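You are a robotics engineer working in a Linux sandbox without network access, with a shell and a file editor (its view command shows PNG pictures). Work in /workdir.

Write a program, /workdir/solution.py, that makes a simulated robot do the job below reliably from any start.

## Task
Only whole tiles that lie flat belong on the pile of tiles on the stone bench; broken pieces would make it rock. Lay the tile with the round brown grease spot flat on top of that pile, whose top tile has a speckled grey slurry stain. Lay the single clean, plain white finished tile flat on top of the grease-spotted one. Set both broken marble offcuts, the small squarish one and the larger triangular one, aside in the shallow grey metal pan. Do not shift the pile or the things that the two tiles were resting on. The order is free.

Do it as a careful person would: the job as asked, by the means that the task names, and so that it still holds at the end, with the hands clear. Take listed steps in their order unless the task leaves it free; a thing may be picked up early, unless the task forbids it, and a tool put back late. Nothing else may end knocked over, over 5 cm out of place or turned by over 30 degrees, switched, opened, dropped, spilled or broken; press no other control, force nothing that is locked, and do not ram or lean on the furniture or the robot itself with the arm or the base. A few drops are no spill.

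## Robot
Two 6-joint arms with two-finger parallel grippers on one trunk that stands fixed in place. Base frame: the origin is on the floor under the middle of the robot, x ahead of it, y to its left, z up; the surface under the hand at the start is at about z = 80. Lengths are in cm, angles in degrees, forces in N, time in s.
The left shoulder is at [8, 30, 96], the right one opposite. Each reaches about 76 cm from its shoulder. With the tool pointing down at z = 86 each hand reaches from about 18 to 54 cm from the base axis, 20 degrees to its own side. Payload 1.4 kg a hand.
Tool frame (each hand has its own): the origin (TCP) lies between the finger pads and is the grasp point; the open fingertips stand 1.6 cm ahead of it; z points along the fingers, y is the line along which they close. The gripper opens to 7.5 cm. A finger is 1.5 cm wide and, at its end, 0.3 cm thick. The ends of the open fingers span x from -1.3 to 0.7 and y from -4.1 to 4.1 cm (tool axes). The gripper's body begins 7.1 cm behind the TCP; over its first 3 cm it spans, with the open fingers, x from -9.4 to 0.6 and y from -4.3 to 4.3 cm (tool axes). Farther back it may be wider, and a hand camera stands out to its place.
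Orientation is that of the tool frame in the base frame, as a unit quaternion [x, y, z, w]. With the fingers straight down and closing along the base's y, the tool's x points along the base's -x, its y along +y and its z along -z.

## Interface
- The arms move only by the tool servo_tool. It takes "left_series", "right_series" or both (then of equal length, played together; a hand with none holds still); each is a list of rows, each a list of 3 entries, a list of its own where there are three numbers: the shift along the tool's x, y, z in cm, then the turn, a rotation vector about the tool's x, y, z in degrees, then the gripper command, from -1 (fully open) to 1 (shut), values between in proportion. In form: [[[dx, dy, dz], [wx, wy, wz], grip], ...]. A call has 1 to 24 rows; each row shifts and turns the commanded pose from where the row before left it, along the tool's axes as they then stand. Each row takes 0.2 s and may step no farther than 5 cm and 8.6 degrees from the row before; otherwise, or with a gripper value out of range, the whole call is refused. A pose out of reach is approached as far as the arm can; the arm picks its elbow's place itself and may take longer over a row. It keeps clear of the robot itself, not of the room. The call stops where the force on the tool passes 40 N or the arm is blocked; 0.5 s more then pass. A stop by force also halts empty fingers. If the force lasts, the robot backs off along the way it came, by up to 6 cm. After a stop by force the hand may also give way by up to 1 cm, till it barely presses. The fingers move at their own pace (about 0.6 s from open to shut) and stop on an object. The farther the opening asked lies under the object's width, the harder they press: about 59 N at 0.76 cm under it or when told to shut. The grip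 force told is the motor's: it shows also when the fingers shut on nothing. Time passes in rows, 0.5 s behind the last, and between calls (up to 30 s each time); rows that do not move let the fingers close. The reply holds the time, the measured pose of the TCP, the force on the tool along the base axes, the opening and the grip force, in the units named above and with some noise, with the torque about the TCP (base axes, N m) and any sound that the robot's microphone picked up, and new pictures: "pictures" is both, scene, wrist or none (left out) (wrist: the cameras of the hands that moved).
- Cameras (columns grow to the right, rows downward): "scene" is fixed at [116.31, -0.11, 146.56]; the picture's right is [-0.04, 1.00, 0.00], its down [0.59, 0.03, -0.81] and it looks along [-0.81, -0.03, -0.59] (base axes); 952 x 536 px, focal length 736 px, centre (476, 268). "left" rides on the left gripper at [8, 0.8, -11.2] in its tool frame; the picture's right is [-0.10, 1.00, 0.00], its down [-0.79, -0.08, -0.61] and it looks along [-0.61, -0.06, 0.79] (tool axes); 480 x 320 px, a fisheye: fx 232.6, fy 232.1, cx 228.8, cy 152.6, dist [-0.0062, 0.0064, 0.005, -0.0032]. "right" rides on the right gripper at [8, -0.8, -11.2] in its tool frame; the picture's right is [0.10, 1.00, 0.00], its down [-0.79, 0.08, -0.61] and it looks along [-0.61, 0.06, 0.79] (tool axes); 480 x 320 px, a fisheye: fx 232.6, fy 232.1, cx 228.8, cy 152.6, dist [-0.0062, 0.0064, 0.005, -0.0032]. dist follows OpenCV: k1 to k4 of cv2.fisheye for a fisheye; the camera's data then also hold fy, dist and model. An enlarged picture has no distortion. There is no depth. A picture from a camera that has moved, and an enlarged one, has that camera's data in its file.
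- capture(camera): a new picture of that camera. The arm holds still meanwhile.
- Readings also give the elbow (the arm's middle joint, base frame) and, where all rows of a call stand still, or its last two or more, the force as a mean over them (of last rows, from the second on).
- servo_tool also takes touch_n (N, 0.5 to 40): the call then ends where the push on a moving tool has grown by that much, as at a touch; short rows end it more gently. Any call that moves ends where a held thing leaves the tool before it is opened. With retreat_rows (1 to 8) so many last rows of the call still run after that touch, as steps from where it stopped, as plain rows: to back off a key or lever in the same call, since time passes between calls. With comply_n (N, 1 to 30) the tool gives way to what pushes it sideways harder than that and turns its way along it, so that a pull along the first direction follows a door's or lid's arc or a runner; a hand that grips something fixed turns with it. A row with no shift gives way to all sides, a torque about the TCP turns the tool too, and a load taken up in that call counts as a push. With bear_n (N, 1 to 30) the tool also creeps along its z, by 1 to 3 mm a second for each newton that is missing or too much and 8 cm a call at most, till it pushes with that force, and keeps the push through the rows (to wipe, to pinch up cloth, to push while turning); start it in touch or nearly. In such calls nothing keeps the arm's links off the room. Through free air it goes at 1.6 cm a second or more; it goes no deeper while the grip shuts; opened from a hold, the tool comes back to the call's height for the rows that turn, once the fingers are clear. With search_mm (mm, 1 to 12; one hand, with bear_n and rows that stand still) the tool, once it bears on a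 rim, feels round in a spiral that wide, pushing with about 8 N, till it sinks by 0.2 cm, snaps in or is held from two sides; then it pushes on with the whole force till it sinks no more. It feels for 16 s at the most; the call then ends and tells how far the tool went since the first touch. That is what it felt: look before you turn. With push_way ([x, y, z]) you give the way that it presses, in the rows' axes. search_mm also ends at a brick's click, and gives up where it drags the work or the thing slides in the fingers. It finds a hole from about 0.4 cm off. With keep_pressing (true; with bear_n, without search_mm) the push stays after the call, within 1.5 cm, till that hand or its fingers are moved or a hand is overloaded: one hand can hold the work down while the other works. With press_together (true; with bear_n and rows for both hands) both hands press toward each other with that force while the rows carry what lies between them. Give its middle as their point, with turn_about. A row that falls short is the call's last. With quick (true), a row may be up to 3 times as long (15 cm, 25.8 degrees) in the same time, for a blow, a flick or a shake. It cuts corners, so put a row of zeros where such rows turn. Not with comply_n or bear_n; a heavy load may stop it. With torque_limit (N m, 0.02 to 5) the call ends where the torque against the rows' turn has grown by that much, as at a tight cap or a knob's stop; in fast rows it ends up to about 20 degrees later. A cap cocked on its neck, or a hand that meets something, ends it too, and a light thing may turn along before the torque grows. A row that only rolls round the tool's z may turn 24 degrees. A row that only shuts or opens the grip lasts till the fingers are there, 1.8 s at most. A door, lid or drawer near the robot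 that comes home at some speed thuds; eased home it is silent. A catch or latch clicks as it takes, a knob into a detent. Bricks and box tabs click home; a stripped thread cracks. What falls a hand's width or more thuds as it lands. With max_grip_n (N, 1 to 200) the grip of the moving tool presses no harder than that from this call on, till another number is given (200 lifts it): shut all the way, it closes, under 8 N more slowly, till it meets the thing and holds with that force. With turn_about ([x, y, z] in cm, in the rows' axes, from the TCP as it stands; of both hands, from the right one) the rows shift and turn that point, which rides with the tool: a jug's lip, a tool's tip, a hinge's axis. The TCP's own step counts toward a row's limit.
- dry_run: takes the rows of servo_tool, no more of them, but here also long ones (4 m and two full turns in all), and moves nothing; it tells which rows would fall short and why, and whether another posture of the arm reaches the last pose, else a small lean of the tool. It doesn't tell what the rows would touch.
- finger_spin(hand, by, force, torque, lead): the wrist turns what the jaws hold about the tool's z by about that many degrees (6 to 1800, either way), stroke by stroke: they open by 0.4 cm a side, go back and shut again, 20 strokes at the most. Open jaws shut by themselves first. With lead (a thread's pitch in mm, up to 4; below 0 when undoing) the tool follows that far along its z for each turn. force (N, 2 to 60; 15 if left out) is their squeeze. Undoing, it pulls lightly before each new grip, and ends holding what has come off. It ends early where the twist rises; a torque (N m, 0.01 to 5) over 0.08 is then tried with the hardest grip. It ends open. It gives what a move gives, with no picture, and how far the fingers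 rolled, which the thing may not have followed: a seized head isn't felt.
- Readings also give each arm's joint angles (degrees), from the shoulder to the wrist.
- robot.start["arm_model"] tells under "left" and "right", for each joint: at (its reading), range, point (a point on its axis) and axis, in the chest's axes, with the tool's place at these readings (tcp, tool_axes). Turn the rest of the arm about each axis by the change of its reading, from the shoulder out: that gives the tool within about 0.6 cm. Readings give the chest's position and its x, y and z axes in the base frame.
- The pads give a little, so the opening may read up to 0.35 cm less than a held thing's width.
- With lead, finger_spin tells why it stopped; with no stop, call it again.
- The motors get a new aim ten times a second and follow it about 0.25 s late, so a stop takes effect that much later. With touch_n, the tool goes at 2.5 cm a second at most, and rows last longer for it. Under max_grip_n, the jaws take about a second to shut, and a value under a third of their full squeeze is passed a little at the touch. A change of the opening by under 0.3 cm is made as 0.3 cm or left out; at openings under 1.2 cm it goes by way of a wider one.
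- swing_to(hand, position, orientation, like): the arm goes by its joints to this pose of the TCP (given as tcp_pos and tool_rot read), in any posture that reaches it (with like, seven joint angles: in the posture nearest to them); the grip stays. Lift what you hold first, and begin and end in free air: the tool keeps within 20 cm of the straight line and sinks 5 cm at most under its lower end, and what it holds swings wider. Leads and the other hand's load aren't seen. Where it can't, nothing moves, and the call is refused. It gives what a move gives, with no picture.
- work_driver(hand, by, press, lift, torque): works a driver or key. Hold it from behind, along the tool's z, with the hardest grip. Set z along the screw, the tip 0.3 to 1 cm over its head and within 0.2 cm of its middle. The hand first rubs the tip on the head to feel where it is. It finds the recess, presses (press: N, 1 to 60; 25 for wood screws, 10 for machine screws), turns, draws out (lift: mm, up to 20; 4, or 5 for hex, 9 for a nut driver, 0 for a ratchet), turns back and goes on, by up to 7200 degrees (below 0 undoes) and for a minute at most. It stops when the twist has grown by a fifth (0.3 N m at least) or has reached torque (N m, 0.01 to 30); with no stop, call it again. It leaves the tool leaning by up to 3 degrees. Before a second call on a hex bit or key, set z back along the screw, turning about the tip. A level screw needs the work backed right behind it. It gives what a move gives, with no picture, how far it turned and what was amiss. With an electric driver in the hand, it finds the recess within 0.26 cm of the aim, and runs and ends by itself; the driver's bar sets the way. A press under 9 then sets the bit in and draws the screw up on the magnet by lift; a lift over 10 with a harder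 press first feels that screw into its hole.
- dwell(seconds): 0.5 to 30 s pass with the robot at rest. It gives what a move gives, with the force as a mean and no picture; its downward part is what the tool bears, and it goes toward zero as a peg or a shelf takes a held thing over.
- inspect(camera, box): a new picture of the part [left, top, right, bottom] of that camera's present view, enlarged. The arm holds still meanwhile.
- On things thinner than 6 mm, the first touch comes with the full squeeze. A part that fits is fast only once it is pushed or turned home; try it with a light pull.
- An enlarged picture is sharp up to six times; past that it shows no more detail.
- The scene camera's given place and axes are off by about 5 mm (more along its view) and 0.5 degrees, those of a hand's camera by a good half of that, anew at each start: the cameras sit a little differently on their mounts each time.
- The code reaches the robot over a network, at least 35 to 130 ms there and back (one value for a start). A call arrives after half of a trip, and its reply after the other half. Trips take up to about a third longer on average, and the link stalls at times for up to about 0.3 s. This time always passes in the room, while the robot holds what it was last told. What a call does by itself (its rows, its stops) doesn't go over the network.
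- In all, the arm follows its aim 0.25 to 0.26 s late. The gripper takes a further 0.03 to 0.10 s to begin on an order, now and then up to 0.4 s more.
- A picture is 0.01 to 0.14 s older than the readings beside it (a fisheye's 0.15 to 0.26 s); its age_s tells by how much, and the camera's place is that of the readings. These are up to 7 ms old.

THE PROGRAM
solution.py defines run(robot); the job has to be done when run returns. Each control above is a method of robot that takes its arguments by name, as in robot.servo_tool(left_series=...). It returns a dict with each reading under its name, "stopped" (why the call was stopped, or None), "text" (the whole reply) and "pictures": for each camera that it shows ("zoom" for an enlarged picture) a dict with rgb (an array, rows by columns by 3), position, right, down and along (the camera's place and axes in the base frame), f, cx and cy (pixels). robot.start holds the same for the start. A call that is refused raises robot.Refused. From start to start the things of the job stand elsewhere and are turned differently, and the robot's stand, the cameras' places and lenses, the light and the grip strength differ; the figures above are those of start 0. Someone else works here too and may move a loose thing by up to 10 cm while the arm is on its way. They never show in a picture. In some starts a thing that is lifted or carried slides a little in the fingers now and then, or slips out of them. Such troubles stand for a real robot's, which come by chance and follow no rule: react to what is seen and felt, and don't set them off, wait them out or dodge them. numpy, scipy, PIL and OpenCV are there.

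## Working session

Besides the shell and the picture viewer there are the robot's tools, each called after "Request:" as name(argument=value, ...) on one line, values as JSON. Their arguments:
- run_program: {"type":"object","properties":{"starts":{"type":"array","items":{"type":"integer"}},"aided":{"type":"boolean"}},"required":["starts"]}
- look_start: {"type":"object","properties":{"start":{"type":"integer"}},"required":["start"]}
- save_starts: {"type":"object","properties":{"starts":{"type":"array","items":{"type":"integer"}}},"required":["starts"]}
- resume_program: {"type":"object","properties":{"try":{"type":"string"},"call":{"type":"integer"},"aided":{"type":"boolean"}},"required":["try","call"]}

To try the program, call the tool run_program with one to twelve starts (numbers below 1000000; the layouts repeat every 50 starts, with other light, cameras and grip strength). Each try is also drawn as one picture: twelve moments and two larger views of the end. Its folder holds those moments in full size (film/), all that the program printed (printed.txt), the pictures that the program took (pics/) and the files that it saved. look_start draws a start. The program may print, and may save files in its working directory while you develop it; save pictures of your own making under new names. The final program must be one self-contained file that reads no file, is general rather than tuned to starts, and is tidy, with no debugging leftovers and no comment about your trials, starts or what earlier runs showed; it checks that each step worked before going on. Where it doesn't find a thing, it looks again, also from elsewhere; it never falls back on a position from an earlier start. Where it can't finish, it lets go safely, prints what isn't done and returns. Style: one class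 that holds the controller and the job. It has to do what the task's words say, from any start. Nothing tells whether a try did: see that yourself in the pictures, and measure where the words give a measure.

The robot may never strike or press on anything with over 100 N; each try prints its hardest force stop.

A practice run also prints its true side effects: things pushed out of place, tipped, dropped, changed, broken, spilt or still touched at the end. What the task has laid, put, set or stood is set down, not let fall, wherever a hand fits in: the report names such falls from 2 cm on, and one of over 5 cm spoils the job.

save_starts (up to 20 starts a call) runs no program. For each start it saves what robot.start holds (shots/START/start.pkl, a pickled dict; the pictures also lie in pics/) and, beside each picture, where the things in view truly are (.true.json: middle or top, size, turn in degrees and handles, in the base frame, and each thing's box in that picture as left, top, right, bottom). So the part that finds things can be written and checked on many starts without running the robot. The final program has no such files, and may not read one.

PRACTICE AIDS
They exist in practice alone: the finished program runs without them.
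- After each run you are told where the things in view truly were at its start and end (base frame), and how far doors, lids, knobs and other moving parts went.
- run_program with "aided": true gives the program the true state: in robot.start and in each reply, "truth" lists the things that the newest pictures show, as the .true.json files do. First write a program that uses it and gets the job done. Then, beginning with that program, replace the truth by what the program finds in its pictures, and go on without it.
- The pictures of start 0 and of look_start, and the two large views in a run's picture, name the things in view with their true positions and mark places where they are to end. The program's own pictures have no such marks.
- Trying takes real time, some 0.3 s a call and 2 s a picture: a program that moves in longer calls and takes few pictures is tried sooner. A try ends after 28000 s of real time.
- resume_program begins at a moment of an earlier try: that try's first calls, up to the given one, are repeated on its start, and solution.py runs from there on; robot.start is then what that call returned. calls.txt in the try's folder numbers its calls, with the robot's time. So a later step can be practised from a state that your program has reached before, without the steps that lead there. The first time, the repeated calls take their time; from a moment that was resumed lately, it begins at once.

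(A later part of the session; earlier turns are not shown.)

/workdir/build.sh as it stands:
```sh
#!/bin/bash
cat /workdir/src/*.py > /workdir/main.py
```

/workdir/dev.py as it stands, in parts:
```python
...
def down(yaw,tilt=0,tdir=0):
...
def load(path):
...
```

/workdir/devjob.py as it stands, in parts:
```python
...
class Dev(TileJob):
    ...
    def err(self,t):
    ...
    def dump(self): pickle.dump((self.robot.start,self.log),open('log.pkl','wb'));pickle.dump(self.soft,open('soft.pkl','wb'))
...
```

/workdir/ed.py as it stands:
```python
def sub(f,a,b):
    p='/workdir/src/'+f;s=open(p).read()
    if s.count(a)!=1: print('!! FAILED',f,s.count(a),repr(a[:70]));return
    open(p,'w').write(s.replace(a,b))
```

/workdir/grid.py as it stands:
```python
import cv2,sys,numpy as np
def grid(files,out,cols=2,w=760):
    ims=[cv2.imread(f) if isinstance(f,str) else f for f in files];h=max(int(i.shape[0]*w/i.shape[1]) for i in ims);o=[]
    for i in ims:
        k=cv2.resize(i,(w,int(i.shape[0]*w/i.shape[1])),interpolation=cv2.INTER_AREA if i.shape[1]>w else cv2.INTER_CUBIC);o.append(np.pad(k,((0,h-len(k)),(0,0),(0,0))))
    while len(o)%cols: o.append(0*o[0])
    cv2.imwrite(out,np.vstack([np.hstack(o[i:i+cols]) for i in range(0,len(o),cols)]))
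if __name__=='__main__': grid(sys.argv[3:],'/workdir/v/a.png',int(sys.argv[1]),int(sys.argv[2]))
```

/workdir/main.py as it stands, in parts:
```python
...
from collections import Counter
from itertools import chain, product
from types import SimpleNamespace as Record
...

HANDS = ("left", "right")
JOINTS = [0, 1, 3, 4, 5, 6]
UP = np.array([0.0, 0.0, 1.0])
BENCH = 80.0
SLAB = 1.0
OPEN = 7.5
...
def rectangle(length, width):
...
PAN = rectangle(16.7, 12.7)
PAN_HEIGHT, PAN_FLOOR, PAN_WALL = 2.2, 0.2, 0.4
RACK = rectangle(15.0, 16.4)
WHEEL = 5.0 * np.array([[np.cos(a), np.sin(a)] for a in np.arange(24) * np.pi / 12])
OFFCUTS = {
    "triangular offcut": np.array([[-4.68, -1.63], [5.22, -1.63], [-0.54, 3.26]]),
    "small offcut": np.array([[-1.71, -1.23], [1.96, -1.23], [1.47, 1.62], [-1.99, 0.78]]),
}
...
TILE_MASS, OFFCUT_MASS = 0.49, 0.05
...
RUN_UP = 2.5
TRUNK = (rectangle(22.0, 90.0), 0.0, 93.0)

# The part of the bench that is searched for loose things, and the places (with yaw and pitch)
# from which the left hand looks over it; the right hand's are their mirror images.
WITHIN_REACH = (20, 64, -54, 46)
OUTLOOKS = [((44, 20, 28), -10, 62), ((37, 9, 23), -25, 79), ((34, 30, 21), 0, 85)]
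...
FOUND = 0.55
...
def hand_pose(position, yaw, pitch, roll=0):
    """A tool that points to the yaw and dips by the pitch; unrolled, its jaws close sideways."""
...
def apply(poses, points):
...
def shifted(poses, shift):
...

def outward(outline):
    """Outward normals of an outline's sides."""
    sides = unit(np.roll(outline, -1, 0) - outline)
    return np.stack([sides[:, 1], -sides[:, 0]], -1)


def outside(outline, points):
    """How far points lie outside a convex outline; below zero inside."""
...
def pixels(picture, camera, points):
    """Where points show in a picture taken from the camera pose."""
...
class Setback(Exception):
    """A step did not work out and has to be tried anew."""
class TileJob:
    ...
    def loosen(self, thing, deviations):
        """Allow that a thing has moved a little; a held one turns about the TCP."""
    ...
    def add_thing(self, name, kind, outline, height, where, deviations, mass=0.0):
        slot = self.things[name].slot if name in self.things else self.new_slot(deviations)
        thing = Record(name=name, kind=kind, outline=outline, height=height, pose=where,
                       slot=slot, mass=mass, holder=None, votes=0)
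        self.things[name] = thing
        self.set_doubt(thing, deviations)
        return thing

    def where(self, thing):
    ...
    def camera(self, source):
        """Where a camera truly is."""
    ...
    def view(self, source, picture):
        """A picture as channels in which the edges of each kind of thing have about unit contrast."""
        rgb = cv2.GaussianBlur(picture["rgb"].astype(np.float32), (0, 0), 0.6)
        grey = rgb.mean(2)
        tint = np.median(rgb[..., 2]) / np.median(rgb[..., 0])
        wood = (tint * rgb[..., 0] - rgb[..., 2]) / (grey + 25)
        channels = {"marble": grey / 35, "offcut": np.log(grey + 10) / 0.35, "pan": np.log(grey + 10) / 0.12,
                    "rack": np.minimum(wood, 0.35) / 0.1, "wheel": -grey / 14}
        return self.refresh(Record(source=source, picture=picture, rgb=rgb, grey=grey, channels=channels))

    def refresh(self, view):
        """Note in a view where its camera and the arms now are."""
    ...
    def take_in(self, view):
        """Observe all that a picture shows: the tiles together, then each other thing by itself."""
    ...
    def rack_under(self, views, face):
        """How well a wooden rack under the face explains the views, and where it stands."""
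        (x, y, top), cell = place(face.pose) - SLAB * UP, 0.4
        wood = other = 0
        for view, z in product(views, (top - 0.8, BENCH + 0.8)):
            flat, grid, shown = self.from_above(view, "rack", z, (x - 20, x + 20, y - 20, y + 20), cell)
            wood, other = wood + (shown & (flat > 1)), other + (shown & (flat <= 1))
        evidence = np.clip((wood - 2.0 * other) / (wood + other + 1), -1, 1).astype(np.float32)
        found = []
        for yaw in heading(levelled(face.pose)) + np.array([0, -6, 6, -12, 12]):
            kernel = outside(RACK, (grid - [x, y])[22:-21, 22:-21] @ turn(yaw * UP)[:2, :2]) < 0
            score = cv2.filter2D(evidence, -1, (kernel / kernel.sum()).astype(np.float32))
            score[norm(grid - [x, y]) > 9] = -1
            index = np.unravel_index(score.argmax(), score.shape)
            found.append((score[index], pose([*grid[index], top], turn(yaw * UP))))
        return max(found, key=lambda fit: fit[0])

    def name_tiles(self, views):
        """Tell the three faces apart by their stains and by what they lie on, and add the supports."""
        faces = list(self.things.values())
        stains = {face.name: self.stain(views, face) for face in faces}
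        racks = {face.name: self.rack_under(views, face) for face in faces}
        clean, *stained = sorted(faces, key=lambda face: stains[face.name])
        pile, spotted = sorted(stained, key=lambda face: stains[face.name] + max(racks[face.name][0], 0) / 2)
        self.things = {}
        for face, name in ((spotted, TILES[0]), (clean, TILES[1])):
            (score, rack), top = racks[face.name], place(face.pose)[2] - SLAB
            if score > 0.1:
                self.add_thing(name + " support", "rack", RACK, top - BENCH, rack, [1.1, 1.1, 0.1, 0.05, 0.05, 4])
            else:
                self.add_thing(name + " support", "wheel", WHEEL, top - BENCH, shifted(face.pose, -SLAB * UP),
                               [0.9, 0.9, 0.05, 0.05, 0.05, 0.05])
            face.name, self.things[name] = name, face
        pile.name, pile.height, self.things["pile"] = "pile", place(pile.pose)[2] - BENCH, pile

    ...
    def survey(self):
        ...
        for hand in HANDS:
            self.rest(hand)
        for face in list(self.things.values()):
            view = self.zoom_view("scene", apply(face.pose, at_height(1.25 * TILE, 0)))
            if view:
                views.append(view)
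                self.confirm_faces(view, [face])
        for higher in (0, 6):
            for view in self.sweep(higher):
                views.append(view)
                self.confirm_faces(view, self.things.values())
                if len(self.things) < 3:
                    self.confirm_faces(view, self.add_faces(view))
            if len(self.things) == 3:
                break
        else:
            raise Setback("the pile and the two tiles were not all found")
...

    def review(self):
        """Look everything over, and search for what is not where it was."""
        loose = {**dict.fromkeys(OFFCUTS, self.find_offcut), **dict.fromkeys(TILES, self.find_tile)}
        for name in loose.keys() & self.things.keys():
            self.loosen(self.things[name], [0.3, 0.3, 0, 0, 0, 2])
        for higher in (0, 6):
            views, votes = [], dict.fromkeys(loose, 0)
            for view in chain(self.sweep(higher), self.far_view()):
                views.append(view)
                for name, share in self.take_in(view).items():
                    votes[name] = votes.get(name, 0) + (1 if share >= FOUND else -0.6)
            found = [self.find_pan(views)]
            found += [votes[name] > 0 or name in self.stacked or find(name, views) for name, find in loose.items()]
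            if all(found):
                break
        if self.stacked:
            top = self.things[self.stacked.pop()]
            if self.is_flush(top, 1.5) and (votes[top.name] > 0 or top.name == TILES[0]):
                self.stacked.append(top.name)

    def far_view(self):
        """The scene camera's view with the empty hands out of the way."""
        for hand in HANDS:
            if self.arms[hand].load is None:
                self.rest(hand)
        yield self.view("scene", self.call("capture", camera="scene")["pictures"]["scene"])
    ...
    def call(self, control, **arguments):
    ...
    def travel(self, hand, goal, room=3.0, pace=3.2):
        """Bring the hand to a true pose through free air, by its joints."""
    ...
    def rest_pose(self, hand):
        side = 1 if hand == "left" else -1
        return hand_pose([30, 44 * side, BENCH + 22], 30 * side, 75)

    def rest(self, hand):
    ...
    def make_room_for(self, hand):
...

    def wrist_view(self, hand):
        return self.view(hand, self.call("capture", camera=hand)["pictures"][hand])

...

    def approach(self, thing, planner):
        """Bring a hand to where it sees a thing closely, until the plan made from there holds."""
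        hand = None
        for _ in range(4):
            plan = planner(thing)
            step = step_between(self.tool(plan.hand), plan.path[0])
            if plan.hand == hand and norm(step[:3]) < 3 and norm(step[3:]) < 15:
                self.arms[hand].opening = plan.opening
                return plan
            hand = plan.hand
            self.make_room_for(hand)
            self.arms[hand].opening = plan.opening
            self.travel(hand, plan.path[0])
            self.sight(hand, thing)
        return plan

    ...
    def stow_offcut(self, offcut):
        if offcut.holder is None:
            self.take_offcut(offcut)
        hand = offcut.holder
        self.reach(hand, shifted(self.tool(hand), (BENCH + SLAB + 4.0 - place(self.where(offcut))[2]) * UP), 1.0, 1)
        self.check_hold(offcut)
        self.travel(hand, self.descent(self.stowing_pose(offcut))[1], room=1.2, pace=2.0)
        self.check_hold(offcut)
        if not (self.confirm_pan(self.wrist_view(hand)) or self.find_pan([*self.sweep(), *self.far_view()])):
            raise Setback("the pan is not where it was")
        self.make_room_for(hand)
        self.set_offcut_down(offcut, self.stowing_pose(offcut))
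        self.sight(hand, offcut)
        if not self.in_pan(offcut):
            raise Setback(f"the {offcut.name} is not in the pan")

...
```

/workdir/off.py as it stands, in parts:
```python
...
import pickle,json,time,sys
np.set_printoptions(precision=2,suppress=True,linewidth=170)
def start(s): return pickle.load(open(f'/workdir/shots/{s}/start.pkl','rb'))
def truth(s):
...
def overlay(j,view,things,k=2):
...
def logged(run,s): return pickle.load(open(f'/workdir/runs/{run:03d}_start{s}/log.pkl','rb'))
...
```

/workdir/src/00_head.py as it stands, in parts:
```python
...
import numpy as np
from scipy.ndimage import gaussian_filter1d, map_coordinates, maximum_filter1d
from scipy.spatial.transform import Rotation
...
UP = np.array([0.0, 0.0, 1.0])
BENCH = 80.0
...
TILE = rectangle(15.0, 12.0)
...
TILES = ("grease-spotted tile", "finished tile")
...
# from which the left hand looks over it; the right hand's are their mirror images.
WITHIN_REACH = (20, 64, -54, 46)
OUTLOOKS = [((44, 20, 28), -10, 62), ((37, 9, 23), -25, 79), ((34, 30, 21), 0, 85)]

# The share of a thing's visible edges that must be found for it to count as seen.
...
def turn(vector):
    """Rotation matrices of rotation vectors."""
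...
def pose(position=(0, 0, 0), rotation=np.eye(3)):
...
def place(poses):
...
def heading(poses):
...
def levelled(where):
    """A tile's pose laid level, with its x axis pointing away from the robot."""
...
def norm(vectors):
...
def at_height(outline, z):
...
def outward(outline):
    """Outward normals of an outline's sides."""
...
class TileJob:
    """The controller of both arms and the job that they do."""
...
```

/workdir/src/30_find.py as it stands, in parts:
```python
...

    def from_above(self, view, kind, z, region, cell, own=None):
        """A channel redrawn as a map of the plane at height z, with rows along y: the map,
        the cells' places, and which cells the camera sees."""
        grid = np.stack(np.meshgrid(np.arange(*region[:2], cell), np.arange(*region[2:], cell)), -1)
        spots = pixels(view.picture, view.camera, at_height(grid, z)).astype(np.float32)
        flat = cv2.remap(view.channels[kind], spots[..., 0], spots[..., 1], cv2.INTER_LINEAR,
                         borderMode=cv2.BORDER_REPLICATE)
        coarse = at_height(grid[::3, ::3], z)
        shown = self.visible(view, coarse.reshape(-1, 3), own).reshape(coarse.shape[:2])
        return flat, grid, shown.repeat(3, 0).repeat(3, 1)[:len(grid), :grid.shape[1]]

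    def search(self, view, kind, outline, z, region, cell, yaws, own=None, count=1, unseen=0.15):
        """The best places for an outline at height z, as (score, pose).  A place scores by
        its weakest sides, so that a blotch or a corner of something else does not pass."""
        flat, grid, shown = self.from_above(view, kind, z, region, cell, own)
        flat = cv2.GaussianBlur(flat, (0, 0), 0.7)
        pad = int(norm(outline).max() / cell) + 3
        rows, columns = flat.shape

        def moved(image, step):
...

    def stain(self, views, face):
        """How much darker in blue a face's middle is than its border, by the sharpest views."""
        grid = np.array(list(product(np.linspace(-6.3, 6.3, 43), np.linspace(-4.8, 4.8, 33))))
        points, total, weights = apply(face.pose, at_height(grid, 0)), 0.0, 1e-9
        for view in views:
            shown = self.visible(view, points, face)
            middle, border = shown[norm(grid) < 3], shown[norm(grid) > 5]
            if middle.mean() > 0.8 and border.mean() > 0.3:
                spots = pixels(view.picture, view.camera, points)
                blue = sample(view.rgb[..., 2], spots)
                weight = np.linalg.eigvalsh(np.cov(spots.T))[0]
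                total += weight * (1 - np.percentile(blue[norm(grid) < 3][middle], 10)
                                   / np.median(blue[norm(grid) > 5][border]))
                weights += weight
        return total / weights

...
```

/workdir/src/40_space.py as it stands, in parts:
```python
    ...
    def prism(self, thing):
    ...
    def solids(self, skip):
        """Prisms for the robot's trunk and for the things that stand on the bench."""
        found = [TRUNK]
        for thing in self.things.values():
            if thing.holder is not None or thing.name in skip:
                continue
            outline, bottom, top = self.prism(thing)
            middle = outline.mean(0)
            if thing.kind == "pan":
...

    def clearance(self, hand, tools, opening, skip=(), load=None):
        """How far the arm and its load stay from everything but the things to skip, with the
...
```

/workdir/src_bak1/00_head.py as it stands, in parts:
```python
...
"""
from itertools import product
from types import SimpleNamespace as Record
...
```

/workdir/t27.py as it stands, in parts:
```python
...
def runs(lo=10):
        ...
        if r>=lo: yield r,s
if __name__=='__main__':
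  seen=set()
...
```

```bash
cd /workdir && python - <<'E'
from ed import sub
s=open('src/30_find.py').read()
a=s.index('    def search(self, view, kind');b=s.index('    def stain(self, views, face):')
s=s[:a]+'''    def score_map(self, view, kind, outline, z, region, cell, yaws, unseen=0.15):
        """How well an outline at height z fits at each cell: the score, its yaw and the cell's
        place.  It scores by its weakest sides, so that a blotch or a corner does not pass."""
        flat, grid, shown = self.from_above(view, kind, z, region, cell)
        flat = cv2.GaussianBlur(flat, (0, 0), 0.7)
        pad = int(norm(outline).max() / cell) + 3
        rows, columns = flat.shape

        def moved(image, step):
            matrix = np.float32([[1, 0, -step[0]], [0, 1, -step[1]]])
            return cv2.warpAffine(image, matrix, (columns, rows), borderMode=cv2.BORDER_REPLICATE)

        def along(padded, spots):
            corners = np.round(spots / cell).astype(int) + pad
            return sum(padded[j:j + rows, i:i + columns] for i, j in corners) / len(corners)

        cover = np.pad(shown.astype(np.float32), pad)
        best, best_yaw = np.zeros(flat.shape, np.float32), np.zeros(flat.shape)
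        for yaw in yaws:
            corners = outline @ turn(yaw * UP)[:2, :2].T
            score = np.ones(flat.shape, np.float32)
            for start, end, normal in zip(corners, np.roll(corners, -1, 0), outward(corners)):
                if kind == "pan":
                    inner, outer = moved(flat, -1.2 / cell * normal), moved(flat, 1.2 / cell * normal)
                    contrast = np.tanh((inner + outer) / 2 - np.abs(inner - outer) / 4 - flat)
                else:
                    inner, outer = moved(flat, -1.5 * normal), moved(flat, 1.5 * normal)
                    contrast = np.tanh(inner - outer) * np.clip(inner - 2.6, 0, 1)
                spots = start + np.linspace(0.12, 0.88, 14 if kind == "pan" else 8)[:, None] * (end - start)
                side = along(np.pad(contrast * shown, pad), spots) + unseen * (1 - along(cover, spots))
                score *= np.maximum(side, 0.01)
            best_yaw[score > best] = yaw
            best = np.maximum(best, score)
        return best ** (1 / len(outline)), best_yaw, at_height(grid, z)

    def search(self, views, *arguments, **options):
        """The best place for an outline in any of the views, as (score, pose)."""
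        found = []
        for view in views:
            scores, yaws, places = self.score_map(view, *arguments, **options)
            index = np.unravel_index(scores.argmax(), scores.shape)
            found.append((scores[index], pose(places[index], turn(yaws[index] * UP))))
        return max(found, key=lambda fit: fit[0])

    def tile_faces(self, views, heights, count):
        """The places on which the views agree best that a tile's top face lies there."""
        total, strongest, yaws = 0.0, 0.0, 0.0
        for view in views:
            scores, yaw, places = map(np.array, zip(*(self.score_map(
                view, "marble", TILE, z, TILE_REGION, 0.4, range(0, 180, 6)) for z in heights)))
            total = total + gaussian_filter(maximum_filter(scores ** 2, (2, 7, 7)), (0.6, 2.5, 2.5), mode="nearest")
            yaws, strongest = np.where(scores > strongest, yaw, yaws), np.maximum(scores, strongest)
        found = []
        for _ in range(count):
            index = np.unravel_index(total.argmax(), total.shape)
            offsets = places - places[index]
            yaw = yaws.ravel()[(strongest * (norm(offsets) < 2.5)).argmax()]
            found.append((total[index], pose(places[index], turn(yaw * UP))))
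            total[norm(offsets[..., :2]) < 11] = 0
        return found

'''+s[b:]
open('src/30_find.py','w').write(s)
sub('30_find.py','''    def from_above(self, view, kind, z, region, cell, own=None):''','''    def from_above(self, view, kind, z, region, cell):''')
sub('30_find.py','coarse.reshape(-1, 3), own)','coarse.reshape(-1, 3))')
sub('00_head.py','from scipy.ndimage import gaussian_filter1d, map_coordinates, maximum_filter1d','from scipy.ndimage import gaussian_filter, gaussian_filter1d, map_coordinates, maximum_filter, maximum_filter1d')
sub('00_head.py','WITHIN_REACH = (20, 64, -54, 46)\n','WITHIN_REACH = (20, 64, -54, 46)\nTILE_REGION = (28, 84, -50, 56)\n')
E
./build.sh; cat > t28.py <<'E'
from t27 import *
seen=set()
for r,s in runs():
    if s in seen: continue
    seen.add(s);st,log=logged(r,s);T=truth(s%50);j=TileJob(Record(start=st));V=[j.view('scene',j.scene)]
    for c,a,rep,n,d in [e for e in log if e[0]=='capture'][:6]:
        j.reply=rep;V.append(j.view(a['camera'],rep['pictures'][a['camera']]))
    t0=time.time();F=j.tile_faces(V,np.arange(BENCH+1,BENCH+19,1.5),4);out=''
    for sc,w in F:
        k=min(('pile',*TILES),key=lambda k:norm(place(w)-T[k]['centre']))
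        out+=' | %s %.1f %s %3.0f'%(k[:4],sc,np.round(place(w)-T[k]['centre']-[0,0,.5],1),heading(levelled(w)))
    print('%2d'%s,out,'%.0fs'%(time.time()-t0),flush=True)
E
timeout 550 python t28.py
```

```text
 0  | pile 3.3 [-0.2  0.6  0.5]   0 | fini 3.2 [-0.8  0.1  1. ]   0 | grea 3.2 [0.3 0.8 0.5]   0 | pile 1.0 [-9.  -6.2  6.5]   0 10s
14  | pile 3.2 [-0.2 -0.6  0.5]  -6 | fini 3.0 [-0.4 -0.7  1. ]   0 | grea 2.3 [-0.9 -0.   2. ]   0 | pile 1.4 [-7.4 -9.   6.5]   6 11s
19  | grea 3.5 [-0.1  0.2 -1. ]   0 | fini 3.3 [-0.   0.7 -0.5]   0 | pile 3.1 [ 0.2 -0.  -1. ]   0 | pile 1.1 [-6.2 -9.2  3.5]  84 10s
25  | grea 3.0 [ 0.1 -0.4 -1. ]   0 | fini 2.9 [-0.2  0.5 -0.5]   0 | pile 2.9 [-0.4 -0.2 -1. ]   0 | pile 1.2 [-9.2 -7.   3.5]   0 10s
 3  | pile 3.2 [-0.8  0.2  0.5]   0 | fini 2.9 [0.2 0.1 1. ]   0 | grea 2.8 [-1.5 -0.  -1. ]   0 | pile 1.1 [-7.6 -8.6  6.5]  72 10s
 6  | pile 3.3 [ 0.6 -0.  -1. ]   0 | fini 3.1 [ 0.8 -0.1 -0.5]   0 | grea 2.7 [ 0.3 -0.2 -1. ]   0 | pile 0.9 [-8.6  6.4  6.5] -84 10s
 1  | grea 3.7 [0.5 1.  0.5]   0 | pile 2.9 [ 0.4  1.2 -1. ]   0 | fini 2.7 [-0.6  1.5 -0.5]   0 | pile 1.3 [-7.6 -6.4  3.5] -90 10s
16  | grea 2.6 [ 0.1 -0.6 -1. ]   0 | fini 2.5 [-0.6 -0.1 -0.5]   0 | pile 2.4 [-0.  -0.8  0.5]   0 | pile 1.2 [ -6.  -10.4   5. ]  -6 10s
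18  | grea 3.4 [ 0.7  0.2 -1. ]   0 | pile 2.9 [0.2 0.4 0.5]   0 | fini 2.6 [0.4 0.3 1. ]   0 | pile 0.8 [ -4.6 -10.    0.5]   0 9s
 4  | grea 2.5 [ 1.3 -0.2  2. ]   0 | pile 2.1 [-0.  -1.2 -1. ]   0 | fini 1.8 [ 0.2 -0.5  1. ]   6 | pile 0.9 [ -5.6 -10.8   5. ]   6 9s
 5  | grea 3.6 [-0.1  0.6 -1. ]   0 | pile 2.9 [ 0.2  0.4 -1. ]   0 | fini 2.6 [ 0.4  1.1 -0.5]   0 | pile 1.2 [-6.2 -8.8  3.5] -90 9s
```

```bash
cd /workdir && python - <<'E'
from ed import sub
s=open('src/30_find.py').read()
a=s.index('    def name_tiles(self, views):');b=s.index('    def review(self):')
s=s[:a]+'''    def fit_faces(self, views):
        """Add the three tile faces, and go through the views again with the readings of their
        time to place the faces exactly.  True if the views bear all three out."""
        self.things, present, shares = {}, self.reply, {}
        for number, where in enumerate(self.tile_faces(views, np.arange(BENCH + 1, BENCH + 19, 1.5))):
            self.add_thing(number, "marble", TILE, SLAB, where, [1.2, 1.2, 1.4, 0.05, 0.05, 4], TILE_MASS)
        for view in views:
            self.reply = view.reply
            for number, share in self.observe(view, self.things.values()).items():
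                shares.setdefault(number, []).append(share)
        self.reply = present
        return len(shares) == 3 and min(map(np.median, shares.values())) > FOUND

    def name_tiles(self, views):
        """Tell the three faces apart by their stains and by what they lie on, and add the supports."""
        faces = list(self.things.values())
        stains = {face.name: self.stain(views, face) for face in faces}
        racks = {face.name: self.rack_under(views, face) for face in faces}
        clean, *stained = sorted(faces, key=lambda face: stains[face.name])
        pile, spotted = sorted(stained, key=lambda face: stains[face.name] + max(racks[face.name][0], 0) / 2)
        self.things = {}
        for face, name in ((spotted, TILES[0]), (clean, TILES[1])):
            (score, rack), top = racks[face.name], place(face.pose)[2] - SLAB
            if score > 0.1:
                self.add_thing(name + " support", "rack", RACK, top - BENCH, rack, [1.1, 1.1, 0.1, 0.05, 0.05, 4])
            else:
                self.add_thing(name + " support", "wheel", WHEEL, top - BENCH, shifted(face.pose, -SLAB * UP),
                               [0.9, 0.9, 0.05, 0.05, 0.05, 0.05])
            face.name, self.things[name] = name, face
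        pile.name, pile.height, self.things["pile"] = "pile", place(pile.pose)[2] - BENCH, pile

    def find_pan(self, views):
        """Search the views for the pan.  True if it was found."""
        score, where = self.search(views, "pan", PAN, BENCH + PAN_HEIGHT / 2, WITHIN_REACH, 0.25, range(0, 180, 3))
        if score > 0.55:
            self.add_thing("pan", "pan", PAN, PAN_HEIGHT, shifted(where, PAN_HEIGHT / 2 * UP), [0.4] * 6)
        return score > 0.55

    def confirm_pan(self, view):
        """Whether a close view, which may show only a part of the pan, bears its place out."""
        pan = self.things["pan"]
        score, where = self.search([view], "pan", PAN, BENCH + PAN_HEIGHT / 2, around(pan.pose, 13), 0.2,
                                   heading(pan.pose) + np.arange(-6, 7, 1.5), unseen=0.5)
        where = shifted(where, PAN_HEIGHT / 2 * UP)
        if score > 0.62 and norm(place(where) - place(pan.pose)) < 2:
            pan.pose = where
            return True
        return False

    def find_offcut(self, name, views):
        """Search the views for an offcut, if need be also upside down.  True if it was found."""
        self.things.pop(name, None)
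        fits = []
        for outline in (OFFCUTS[name], OFFCUTS[name][::-1] * [-1, 1]):
            if not fits or fits[0][0] < 0.9:
                score, where = self.search(views, "marble", outline, BENCH + SLAB, WITHIN_REACH, 0.2, range(0, 360, 6))
                fits.append((score - 0.04 * len(fits), where, outline))
        score, where, outline = max(fits, key=lambda fit: fit[0])
        if score > 0.8:
            self.add_thing(name, "offcut", outline, SLAB, where, [0.9, 0.9, 0.1, 0.05, 0.05, 5], OFFCUT_MASS)
        return score > 0.8

    def find_tile(self, name, views):
        """Search for a tile on its support, on the bench and on the pile.  True if it was found."""
        self.things.pop(name, None)
        for base in (self.things[name + " support"], None, self.things[self.top]):
            z, region = (place(base.pose)[2], around(base.pose, 18)) if base else (BENCH, TILE_REGION)
            score, where = self.search(views, "marble", TILE, z + SLAB, region, 0.4, range(0, 180, 4))
            if score > 0.75 and (base is None or outside(self.prism(base)[0], place(where)) < 0):
                self.add_thing(name, "marble", TILE, SLAB, where, [0.8, 0.8, 0.3, 1, 1, 4], TILE_MASS)
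                return True
        return False

    def sweep(self, higher=0):
        """Views of the bench from several places of each empty hand, and then from the scene
        camera with those hands out of the way."""
        empty = [hand for hand in HANDS if self.arms[hand].load is None]
        for hand, ((x, y, z), yaw, pitch) in product(empty, OUTLOOKS):
            outlook = hand_pose([x, y * SIDES[hand], BENCH + z + higher], yaw * SIDES[hand], pitch - 2.5 * higher)
            self.make_room_for(hand)
            if self.clearance(hand, outlook, OPEN) > 1:
                self.travel(hand, outlook)
                yield self.capture(hand)
        for hand in empty:
            self.rest(hand)
        yield self.capture("scene")

    def survey(self):
        """Find the pile, the two tiles and what they rest on, the pan and the offcuts."""
        self.things, views = {}, []
        for hand in HANDS:
            tool = self.tool(hand)
            self.reach(hand, shifted(tool, [-2, 0, BENCH + 20 - place(tool)[2]]), pace=3)
        for higher in (0, 6):
            views += self.sweep(higher)
            if self.fit_faces(views):
                break
        else:
            raise Setback("the pile and the two tiles were not all found")
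        zooms = [(self.zoom_view(face), face) for face in self.things.values()]
        self.name_tiles(views + [view for view, face in zooms if view and self.observe(view, [face])])
        self.find_pan(views[-7:])
        for name in OFFCUTS:
            self.find_offcut(name, views[-7:])
        self.watch([self.things[name + " support"] for name in TILES])

'''+s[b:]
a=s.index('    def far_view(self):');s=s[:a].rstrip('\n')+'\n\n'
s=s.replace('chain(self.sweep(higher), self.far_view())','self.sweep(higher)')
s=s.replace('''    def tile_faces(self, views, heights, count):
        """The places on which the views agree best that a tile's top face lies there."""''','''    def tile_faces(self, views, heights):
        """The three places on which the views agree best that a tile's top face lies there."""''')
s=s.replace('for _ in range(count):\n            index = np.unravel_index(total','for _ in range(3):\n            index = np.unravel_index(total').replace('found.append((total[index], pose(places[index], turn(yaw * UP))))','found.append(pose(places[index], turn(yaw * UP)))')
s=s.replace('z, (x - 20, x + 20, y - 20, y + 20), cell)','z, around(face.pose, 20), cell)')
open('src/30_find.py','w').write(s)
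sub('00_head.py','from itertools import chain, product','from itertools import product')
sub('00_head.py','HANDS = ("left", "right")\n','HANDS = ("left", "right")\nSIDES = {"left": 1, "right": -1}\n')
sub('00_head.py','TRUNK = (rectangle(22.0, 90.0), 0.0, 93.0)\n','TRUNK = (rectangle(22.0, 90.0), 0.0, 93.0)\nUNSURVEYED = (rectangle(60.0, 120.0) + [65, 0], BENCH, BENCH + 15)\n')
sub('00_head.py','''def outward(outline):''','''def around(where, reach):
    """The square region about a pose, as its bounds in x and y."""
    x, y, _ = place(where)
    return x - reach, x + reach, y - reach, y + reach


def outward(outline):''')
sub('20_est.py','mass=mass, holder=None, votes=0)','mass=mass, holder=None)')
sub('20_est.py','''        return self.refresh(Record(source=source, picture=picture, rgb=rgb, grey=grey, channels=channels))''','''        return self.refresh(Record(source=source, picture=picture, reply=self.reply,
                                   rgb=rgb, grey=grey, channels=channels))''')
sub('40_space.py','found = [TRUNK]','found = [TRUNK] if "pile" in self.things else [TRUNK, UNSURVEYED]')
sub('50_move.py','''        side = 1 if hand == "left" else -1
        return hand_pose([30, 44 * side, BENCH + 22], 30 * side, 75)''','''        return hand_pose([30, 44 * SIDES[hand], BENCH + 22], 30 * SIDES[hand], 75)''')
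s=open('src/50_move.py').read()
a=s.index('    def wrist_view(self, hand):');b=s.index('    def approach(self, thing, planner):')
s=s[:a]+'''    def capture(self, source):
        return self.view(source, self.call("capture", camera=source)["pictures"][source])

    def zoom_view(self, thing, margin=20):
        """An enlarged picture of the part of the scene camera's view that holds a thing."""
        spots = pixels(self.scene, self.camera("scene"), apply(self.where(thing), at_height(1.25 * thing.outline, 0)))
        size = np.array(self.scene["rgb"].shape[1::-1])
        low, high = np.maximum(spots.min(0) - margin, 0), np.minimum(spots.max(0) + margin, size)
        if (high - low < 1.5 * margin).any():
            return None
        box = [int(edge) for edge in (*low, *high)]
        return self.view("scene", self.call("inspect", camera="scene", box=box)["pictures"]["zoom"])

    def look(self, hand):
        """Update the things, and the arm, from the hand's camera."""
        return self.take_in(self.capture(hand))

    def watch(self, things):
        """Update each of the things from an enlarged scene picture."""
        shares = {}
        for thing in things:
            view = self.zoom_view(thing)
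            shares.update(self.observe(view, [thing]) if view else {})
        return shares

    def sight(self, hand, thing, close=False):
        """Make sure with the hand's camera that a thing is where it was, or find it close to
        there.  From close by, the fingers and their shadow may hide much of it."""
        view = self.capture(hand)
        if self.take_in(view).get(thing.name, close) < (0.3 if close else FOUND):
            self.loosen(thing, [1, 1, 0.05, 0, 0, 5])
            if close or self.observe(view, [thing], need=0.7).get(thing.name, 0) < 0.7:
                raise Setback(f"the {thing.name} is not where it was")

'''+s[b:]
open('src/50_move.py','w').write(s)
sub('70_offcuts.py','self.confirm_pan(self.wrist_view(hand)) or self.find_pan([*self.sweep(), *self.far_view()])','self.confirm_pan(self.capture(hand)) or self.find_pan([*self.sweep()])')
E
./build.sh; grep -n "wrist_view\|far_view\|chain(\|add_faces\|confirm_faces" main.py
cat > t29.py <<'E'
# replay of the survey on logged pictures
from t27 import *
from devjob import Dev,named
class R(Dev):
    draw=False
    def reach(s,*a,**k): pass
    def sweep(s,higher=0):
        for c,a,rep,n,d in [e for e in s.L if e[0]=='capture'][:6]:
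            s.reply=rep;yield s.view(a['camera'],rep['pictures'][a['camera']])
        c,a,rep,n,d=[e for e in s.L if e[0]=='capture' and e[1]['camera']=='scene'][0] if s.new else (0,0,s.robot.start,0,0)
        s.reply=rep;yield s.view('scene',rep['pictures']['scene'])
    def zoom_view(s,t,margin=20):
        Z=[e for e in s.L if e[0]=='inspect'][:5];p=pixels(s.scene,s.camera('scene'),place(t.pose)[None])[0]
        c,a,rep,n,d=min(Z,key=lambda e:norm(np.reshape(e[1]['box'],(2,2)).mean(0)-p));s.reply=rep
        return s.view('scene',rep['pictures']['zoom'])
    def observe(s,v,things,**k):
        sh=TileJob.observe(s,v,things,**k);s.out+=v.source[0]+','.join('%d'%(9.99*x) for x in sh.values())+' ';return sh
    def search(s,v,*a,**k):
        r=super().search(v,*a,**k);s.out+='[%.2f]'%r[0];return r
    find_pan=TileJob.find_pan;find_offcut=TileJob.find_offcut
if __name__=='__main__':
  seen=set()
  for r,s in runs(int(sys.argv[1])):
    if s in seen: continue
    seen.add(s);st,log=logged(r,s);j=R(Record(start=st));j.L=log;j.T=truth(s%50);j.out='';j.new=r>12
    j.survey();print('%2d'%s,j.out);print('    ',' '.join('%s%s'%(t.name[:2] if t.kind in('marble','offcut') else t.kind[:2],j.err(t).split(' tilt')[0].replace('  ',' ')) for t in j.things.values()),flush=True)
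E
sed -i 's/precision=2/precision=int(__import__("os").environ.get("PR",2))/' off.py; PR=1 timeout 570 python t29.py 10
```

```text
 0 l9,9,8 l9,9,9 l6,9,9 r9,9,9 r9,3,9 r7,9,8 s9,9,9 s9 s8 s9 [0.87][0.97][0.98]s8 s7 
     ra[-0.1 -0.3 0. ]/0.3 gr[-0.1 0.1 -0. ]/0.2 wh[-0.3 0.2 0.1]/0.2 fi[-0.3 0.2 0. ]/0.2 pi[-0.2 0.1 -0. ]/0.2 pa[ 0. -0.2 0. ]/0.0 tr[0.3 0.1 0. ]/-2.0 sm[-0.3 0.4 0. ]/3.0
14 l9,9,8 l9,9,9 l5,9,9 r9,9,9 r9,3,9 r7,9,9 s9,9,8 s9 s9 s9 [0.90][0.99][0.96]s s7 
     ra[-0.5 -1.1 -0. ]/-0.0 gr[-0. -0.4 -0.1]/-0.0 wh[-0.3 -0.3 -0. ]/-0.1 fi[-0.1 -0.1 -0.1]/-0.1 pi[ 0. -0.2 -0.2]/-0.1 pa[-0.8 -1.1 0. ]/0.0 tr[-0.3 0.4 0. ]/1.0 sm[-0. 0. 0.]/0.0
19 l9,9,9 l9,9,9 l9,9 r9,9,9 r9,8,9 r6,7,9 s9,9,9 s9 s9 s9 [0.92][0.99][0.99]s8 s7 
     ra[ 0.5 -0.3 -0.2]/0.1 gr[ 0.4 0.1 -0.5]/0.2 wh[ 0.3 0.4 -0.2]/0.1 fi[ 0.2 0.5 -0.6]/0.1 pi[ 0.3 0.2 -0.6]/0.1 pa[-0.1 0.6 0. ]/1.0 tr[ 0.9 -0.4 0. ]/-0.0 sm[-0.  0.3 0. ]/2.0
25 l9,9,9 l9,9,9 l9,9,4 r9,9,9 r9,9 r9,8,9 s9,9,9 s9 s9 s7 [0.99][0.97][0.98]s9 s6 
     ra[ 0.2 -0.5 -0. ]/0.2 gr[ 0.2 -0. -0. ]/0.0 wh[ 0. -0.2 0. ]/0.1 fi[ 0.1 0.1 -0.1]/0.1 pi[ 0.2 0. -0.1]/0.0 pa[0.6 0.2 0. ]/1.0 tr[-0.7 -0.3 0. ]/-2.0 sm[-0.  0.2 0. ]/-4.0
 3 l9,8,8 l9,9,9 l7,8,9 r9,9,9 r9,8,9 r9,7,9 s9,9,9 s9 s9 s8 [0.93][0.99][0.97]s9 s 
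     ra[-0.2 -0.3 0. ]/-0.2 gr[-0.2 -0.2 -0.1]/-0.3 wh[-0.2 -0.5 0. ]/-0.2 fi[-0.2 -0.1 -0.2]/-0.2 pi[-0.2 -0.1 -0.2]/-0.1 pa[ 0.6 -0.1 0. ]/-1.0 tr[ 0.2 -1.1 0. ]/-1.0 sm[-0.2 0.1 0. ]/-3.0
 6 l9,9,8 l9,9,8 l7,9,9 r9,7,9 r9,9 r8,7,9 s9,9,9 s9 s9 s7 [0.89][0.99][0.93]s8 s6 
     ra[ 0.1 -0.6 -0.2]/0.0 gr[ 0.2 -0.4 -0.4]/-0.2 wh[ 0.4 -0.2 -0.1]/-0.0 fi[ 0.2 -0.1 -0.3]/-0.1 pi[ 0.3 -0.3 -0.5]/-0.1 pa[-0.1 0.7 0. ]/1.0 tr[-0.9 0.  0. ]/-2.0 sm[ 0.5 -0.3 0. ]/1.0
 1 l9,9,9 l9,9,9 l7,9 r9,9,9 r9,9,0 r9,7 s8,9,9 s9 s9 s9 [0.96][1.00][0.97]s8 s0 
     ra[ 0.4 -0.3 -0.4]/-0.0 gr[ 0.3 0.1 -0.8]/0.1 wh[ 0.1 0. -0.3]/0.1 fi[ 0.1 0.4 -0.8]/0.1 pi[ 0.2 0.2 -0.9]/0.0 pa[0. 1. 0.]/3.0 tr[0.6 1.4 0. ]/1.0 sm[0.5 0.4 0. ]/3.0
16 l9,9,6 l9,9,5 l9,9,2 r9,9,2 r9,8,3 r9,9,0 s8,9,1 l9,9,9 l9,9,9 l9,8,9 r9,9,9 r9,9,9 r9,7,9 s8,9,9 l9,9,9 l9,9,9 l9,8,9 r9,9,9 r9,9,8 r9,8,9 s8,9,9 s9 s9 s9 [0.95][0.99][0.98]s6 s 
     ra[-0.3 -0.8 -0.2]/0.5 gr[-0.3 -0.2 -0.4]/0.3 wh[-0.6 -0.3 -0.2]/0.2 fi[-0.6 0. -0.4]/0.2 pi[-0.4 -0.1 -0.5]/0.2 pa[-1. -0.2 0. ]/0.0 tr[0.2 0.1 0. ]/-2.0 sm[-0.7 -0.3 0. ]/3.0
18 l9,6,9 l6,8,8 l9,5,9 r9,5,6 r9,9 r9,3,8 s9,5,9 s9 s6 s9 [0.93][0.83][0.81][0.97]s8 s4 
     ra[ 0.6 -0.7 -0.1]/0.1 gr[ 0.7 -0.3 -0.1]/0.4 wh[ 0.4 -0.4 -0.1]/0.0 fi[ 0.5 -0. -0.2]/0.0 pi[-0.2 -0.1 -0.1]/0.2 pa[ 0.8 -0.1 0. ]/1.0 tr[2. 0.2 0. ]/-3.0 sm[0.9 0. 0. ]/-3.0
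 4 l9,6,8 l9,5,8 l9,6,8 r9,7,9 r9,9,8 r9,9,9 s9,4,8 s8 s5 s6 [0.85][0.99][0.99]s8 s 
     ra[ 0.5 -0.9 -0.2]/-0.4 gr[ 0.3 -0.4 -0.6]/0.1 wh[-0.1 -0.2 -0.2]/0.6 fi[ 0.1 0.2 -0.5]/0.6 pi[ 0.6 -0.3 -0.7]/0.1 pa[ 0.3 -0.9 0. ]/2.0 tr[ 0.1 -1.3 0. ]/1.0 sm[0.2 0. 0. ]/0.0
 5 l9,9,9 l9,9,9 l9,9 r9,9,9 r9,9,4 r6,9,9 s9,9,9 s9 s9 s6 [0.95][0.98][0.97]s7 s8 
     ra[ 0.5 -0.4 -0.3]/-0.2 gr[ 0.4 0.1 -0.6]/0.2 wh[ 0.3 0.2 -0.2]/0.2 fi[ 0.2 0.5 -0.6]/0.2 pi[ 0.3 0.3 -0.6]/0.1 pa[-0.2 -0.8 0. ]/0.0 tr[ 0.4 -1.4 0. ]/3.0 sm[0.3 0.6 0. ]/4.0
```

```bash
cd /workdir && python - <<'E'
from ed import sub
sub('30_find.py','''        for view in views:
            self.reply = view.reply
            for number, share in self.observe(view, self.things.values()).items():
                shares.setdefault(number, []).append(share)
''','''        for view, face in product(views, self.things.values()):
            self.reply = view.reply
            shares.setdefault(face.name, []).extend(self.observe(view, [face]).values())
''')
E
./build.sh; cat > t30.py <<'E'
from t29 import *
import functools
seen=set()
for r,s in runs(int(sys.argv[1])):
    if s in seen: continue
    seen.add(s);st,log=logged(r,s);T=truth(s%50);F=None;out=''
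    for seed in range(4):
        j=R(Record(start=st));j.L=log;j.T=T;j.out='';j.new=r>12;j.random=np.random.default_rng(seed)
        V=list(j.sweep())
        fn=f'/tmp/faces_{r}_{s}.pkl'
        if not os.path.exists(fn): pickle.dump(j.tile_faces(V,np.arange(BENCH+1,BENCH+19,1.5)),open(fn,'wb'))
        F=pickle.load(open(fn,'rb'));j.tile_faces=lambda *a:F
        S={}
        def ob(v,things,**k):
            sh=TileJob.observe(j,v,things,**k)
            for n,x in sh.items(): S.setdefault(n,[]).append(x)
            return sh
        j.observe=ob;j.fit_faces(V)
        E=np.array([place(t.pose)-min((np.array(T[k]['centre'])+[0,0,.5] for k in('pile',*TILES)),key=lambda c:norm(c-place(t.pose))) for t in j.things.values()])
        out+=' | '+' '.join('%2.0f'%min(99,100*np.median(S[n])) for n in range(3))+' e%.1f r%.1f'%(norm(E.mean(0)),norm(E-E.mean(0)).max())
    print('%2d'%s,out,flush=True)
E
timeout 570 python t30.py 10
```

```text
Traceback (most recent call last):
  File "/workdir/t30.py", line 11, in <module>
    if not os.path.exists(fn): pickle.dump(j.tile_faces(V,np.arange(BENCH+1,BENCH+19,1.5)),open(fn,'wb'))
           ^^
NameError: name 'os' is not defined. Did you mean: 's'? Or did you forget to import 'os'?
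```

```bash
cd /workdir && sed -i 's/^import functools/import os/' t30.py && timeout 570 python t30.py 10
```

```text
 0  | 99 98 99 e0.3 r0.2 | 99 98 99 e0.3 r0.2 | 99 98 99 e0.3 r0.2 | 99 98 99 e0.3 r0.2
14  | 99 98 99 e0.3 r0.2 | 99 96 99 e0.3 r0.2 | 99 98 99 e0.3 r0.2 | 99 98 99 e0.3 r0.2
19  | 95 96 99 e0.6 r0.2 | 95 96 99 e0.6 r0.2 | 95 96 99 e0.6 r0.2 | 95 96 99 e0.6 r0.2
25  | 99 99 99 e0.3 r0.1 | 99 99 99 e0.3 r0.1 | 99 99 99 e0.3 r0.1 | 99 99 99 e0.3 r0.1
 3  | 99 46 89 e0.6 r1.1 | 99 46 90 e0.6 r1.1 | 99 46 89 e0.6 r1.1 | 99 46 89 e0.6 r1.1
 6  | 83 89 95 e0.7 r0.4 | 83 75 86 e1.2 r1.2 | 99 95 94 e0.6 r0.2 | 85 89 95 e0.7 r0.4
 1  | 97 99 94 e0.9 r0.2 | 97 99 94 e0.9 r0.2 | 97 99 94 e0.9 r0.2 | 97 99 94 e0.9 r0.2
16  | 99 99 82 e0.8 r0.5 | 99 99 99 e0.7 r0.3 | 99 98 99 e0.7 r0.3 | 99 99 82 e0.8 r0.5
18  | 99 96 99 e0.6 r0.2 | 99 96 99 e0.6 r0.2 | 99 96 99 e0.6 r0.2 | 99 96 99 e0.6 r0.2
 4  | 94 99 89 e0.2 r0.2 | 94 99 89 e0.2 r0.2 | 95 99 89 e0.2 r0.2 | 94 99 89 e0.2 r0.2
 5  | 98 99 99 e0.6 r0.2 | 98 99 99 e0.7 r0.2 | 98 99 99 e0.6 r0.2 | 98 99 99 e0.6 r0.2
```

```bash
cd /workdir && cat > t31.py <<'E'
from t29 import *
import os
ims=[]
for r,s,seed,face in ((10,3,0,1),(10,6,1,1)):
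    st,log=logged(r,s);T=truth(s%50)
    j=R(Record(start=st));j.L=log;j.T=T;j.out='';j.new=r>12;j.random=np.random.default_rng(seed)
    V=list(j.sweep());F=pickle.load(open(f'/tmp/faces_{r}_{s}.pkl','rb'));j.tile_faces=lambda *a:F;k=0
    def ob(v,things,**kw):
        global k
        sh=TileJob.observe(j,v,things,**kw);t=things[0];k+=1
        c=min((np.array(T[q]['centre'])+[0,0,.5] for q in('pile',*TILES)),key=lambda c:norm(c-place(t.pose)))
        if k<=9: print(s,v.source[0],t.name,c,sh,place(t.pose)-c)
        if k in(3,6,12): cv2.imwrite(f'/tmp/o{s}_{k}.jpg',overlay(j,v,list(j.things.values()),2));ims.append(f'/tmp/o{s}_{k}.jpg')
        return sh
    j.observe=ob;j.fit_faces(V)
os.system('python grid.py 2 900 '+' '.join([ims[0],ims[2],ims[3],ims[5]]))
E
timeout 200 python t31.py
```

```text
3 l 0 [54.  5. 91.] {0: np.float64(0.6666666666666666)} [-0.01 -0.65 -0.51]
3 l 1 [51.4 27.5 93.5] {1: np.float64(0.9090909090909091)} [-0.47  0.42  0.91]
3 l 2 [ 53.5 -15.2  88. ] {2: np.float64(0.8875)} [-1.49 -0.06  0.05]
3 l 0 [54.  5. 91.] {0: np.float64(1.0)} [ 0.49 -0.97 -0.71]
3 l 1 [51.4 27.5 93.5] {1: np.float64(0.675)} [-0.54  0.36  0.27]
3 l 2 [ 53.5 -15.2  88. ] {2: np.float64(1.0)} [-1.23 -0.3  -0.3 ]
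3 l 0 [54.  5. 91.] {0: np.float64(0.47619047619047616)} [ 0.41 -0.82 -1.04]
3 l 1 [51.4 27.5 93.5] {1: np.float64(0.8142857142857143)} [-0.32  0.19  0.04]
3 l 2 [ 53.5 -15.2  88. ] {2: np.float64(1.0)} [-0.8  -0.36 -0.23]
6 l 0 [59.  0. 91.] {0: np.float64(0.5909090909090909)} [ 1.67 -0.81 -1.24]
6 l 1 [56.4 22.5 93.5] {1: np.float64(0.95)} [0.17 0.48 0.27]
6 l 2 [ 58.5 -20.2  88. ] {2: np.float64(0.8625)} [ 0.05  0.05 -0.38]
6 l 0 [59.  0. 91.] {0: np.float64(0.6782608695652174)} [ 2.38 -1.34 -1.22]
6 l 1 [56.4 22.5 93.5] {1: np.float64(0.8725490196078431)} [ 0.27  0.14 -0.16]
6 l 2 [ 58.5 -20.2  88. ] {2: np.float64(0.8235294117647058)} [ 0.81 -0.17 -0.42]
6 l 0 [59.  0. 91.] {0: np.float64(0.5081967213114754)} [ 2.18 -0.91 -1.08]
6 l 1 [56.4 22.5 93.5] {1: np.float64(1.0)} [ 0.22  0.19 -0.13]
6 l 2 [ 58.5 -20.2  88. ] {2: np.float64(0.75)} [ 0.92 -0.31 -0.77]
```

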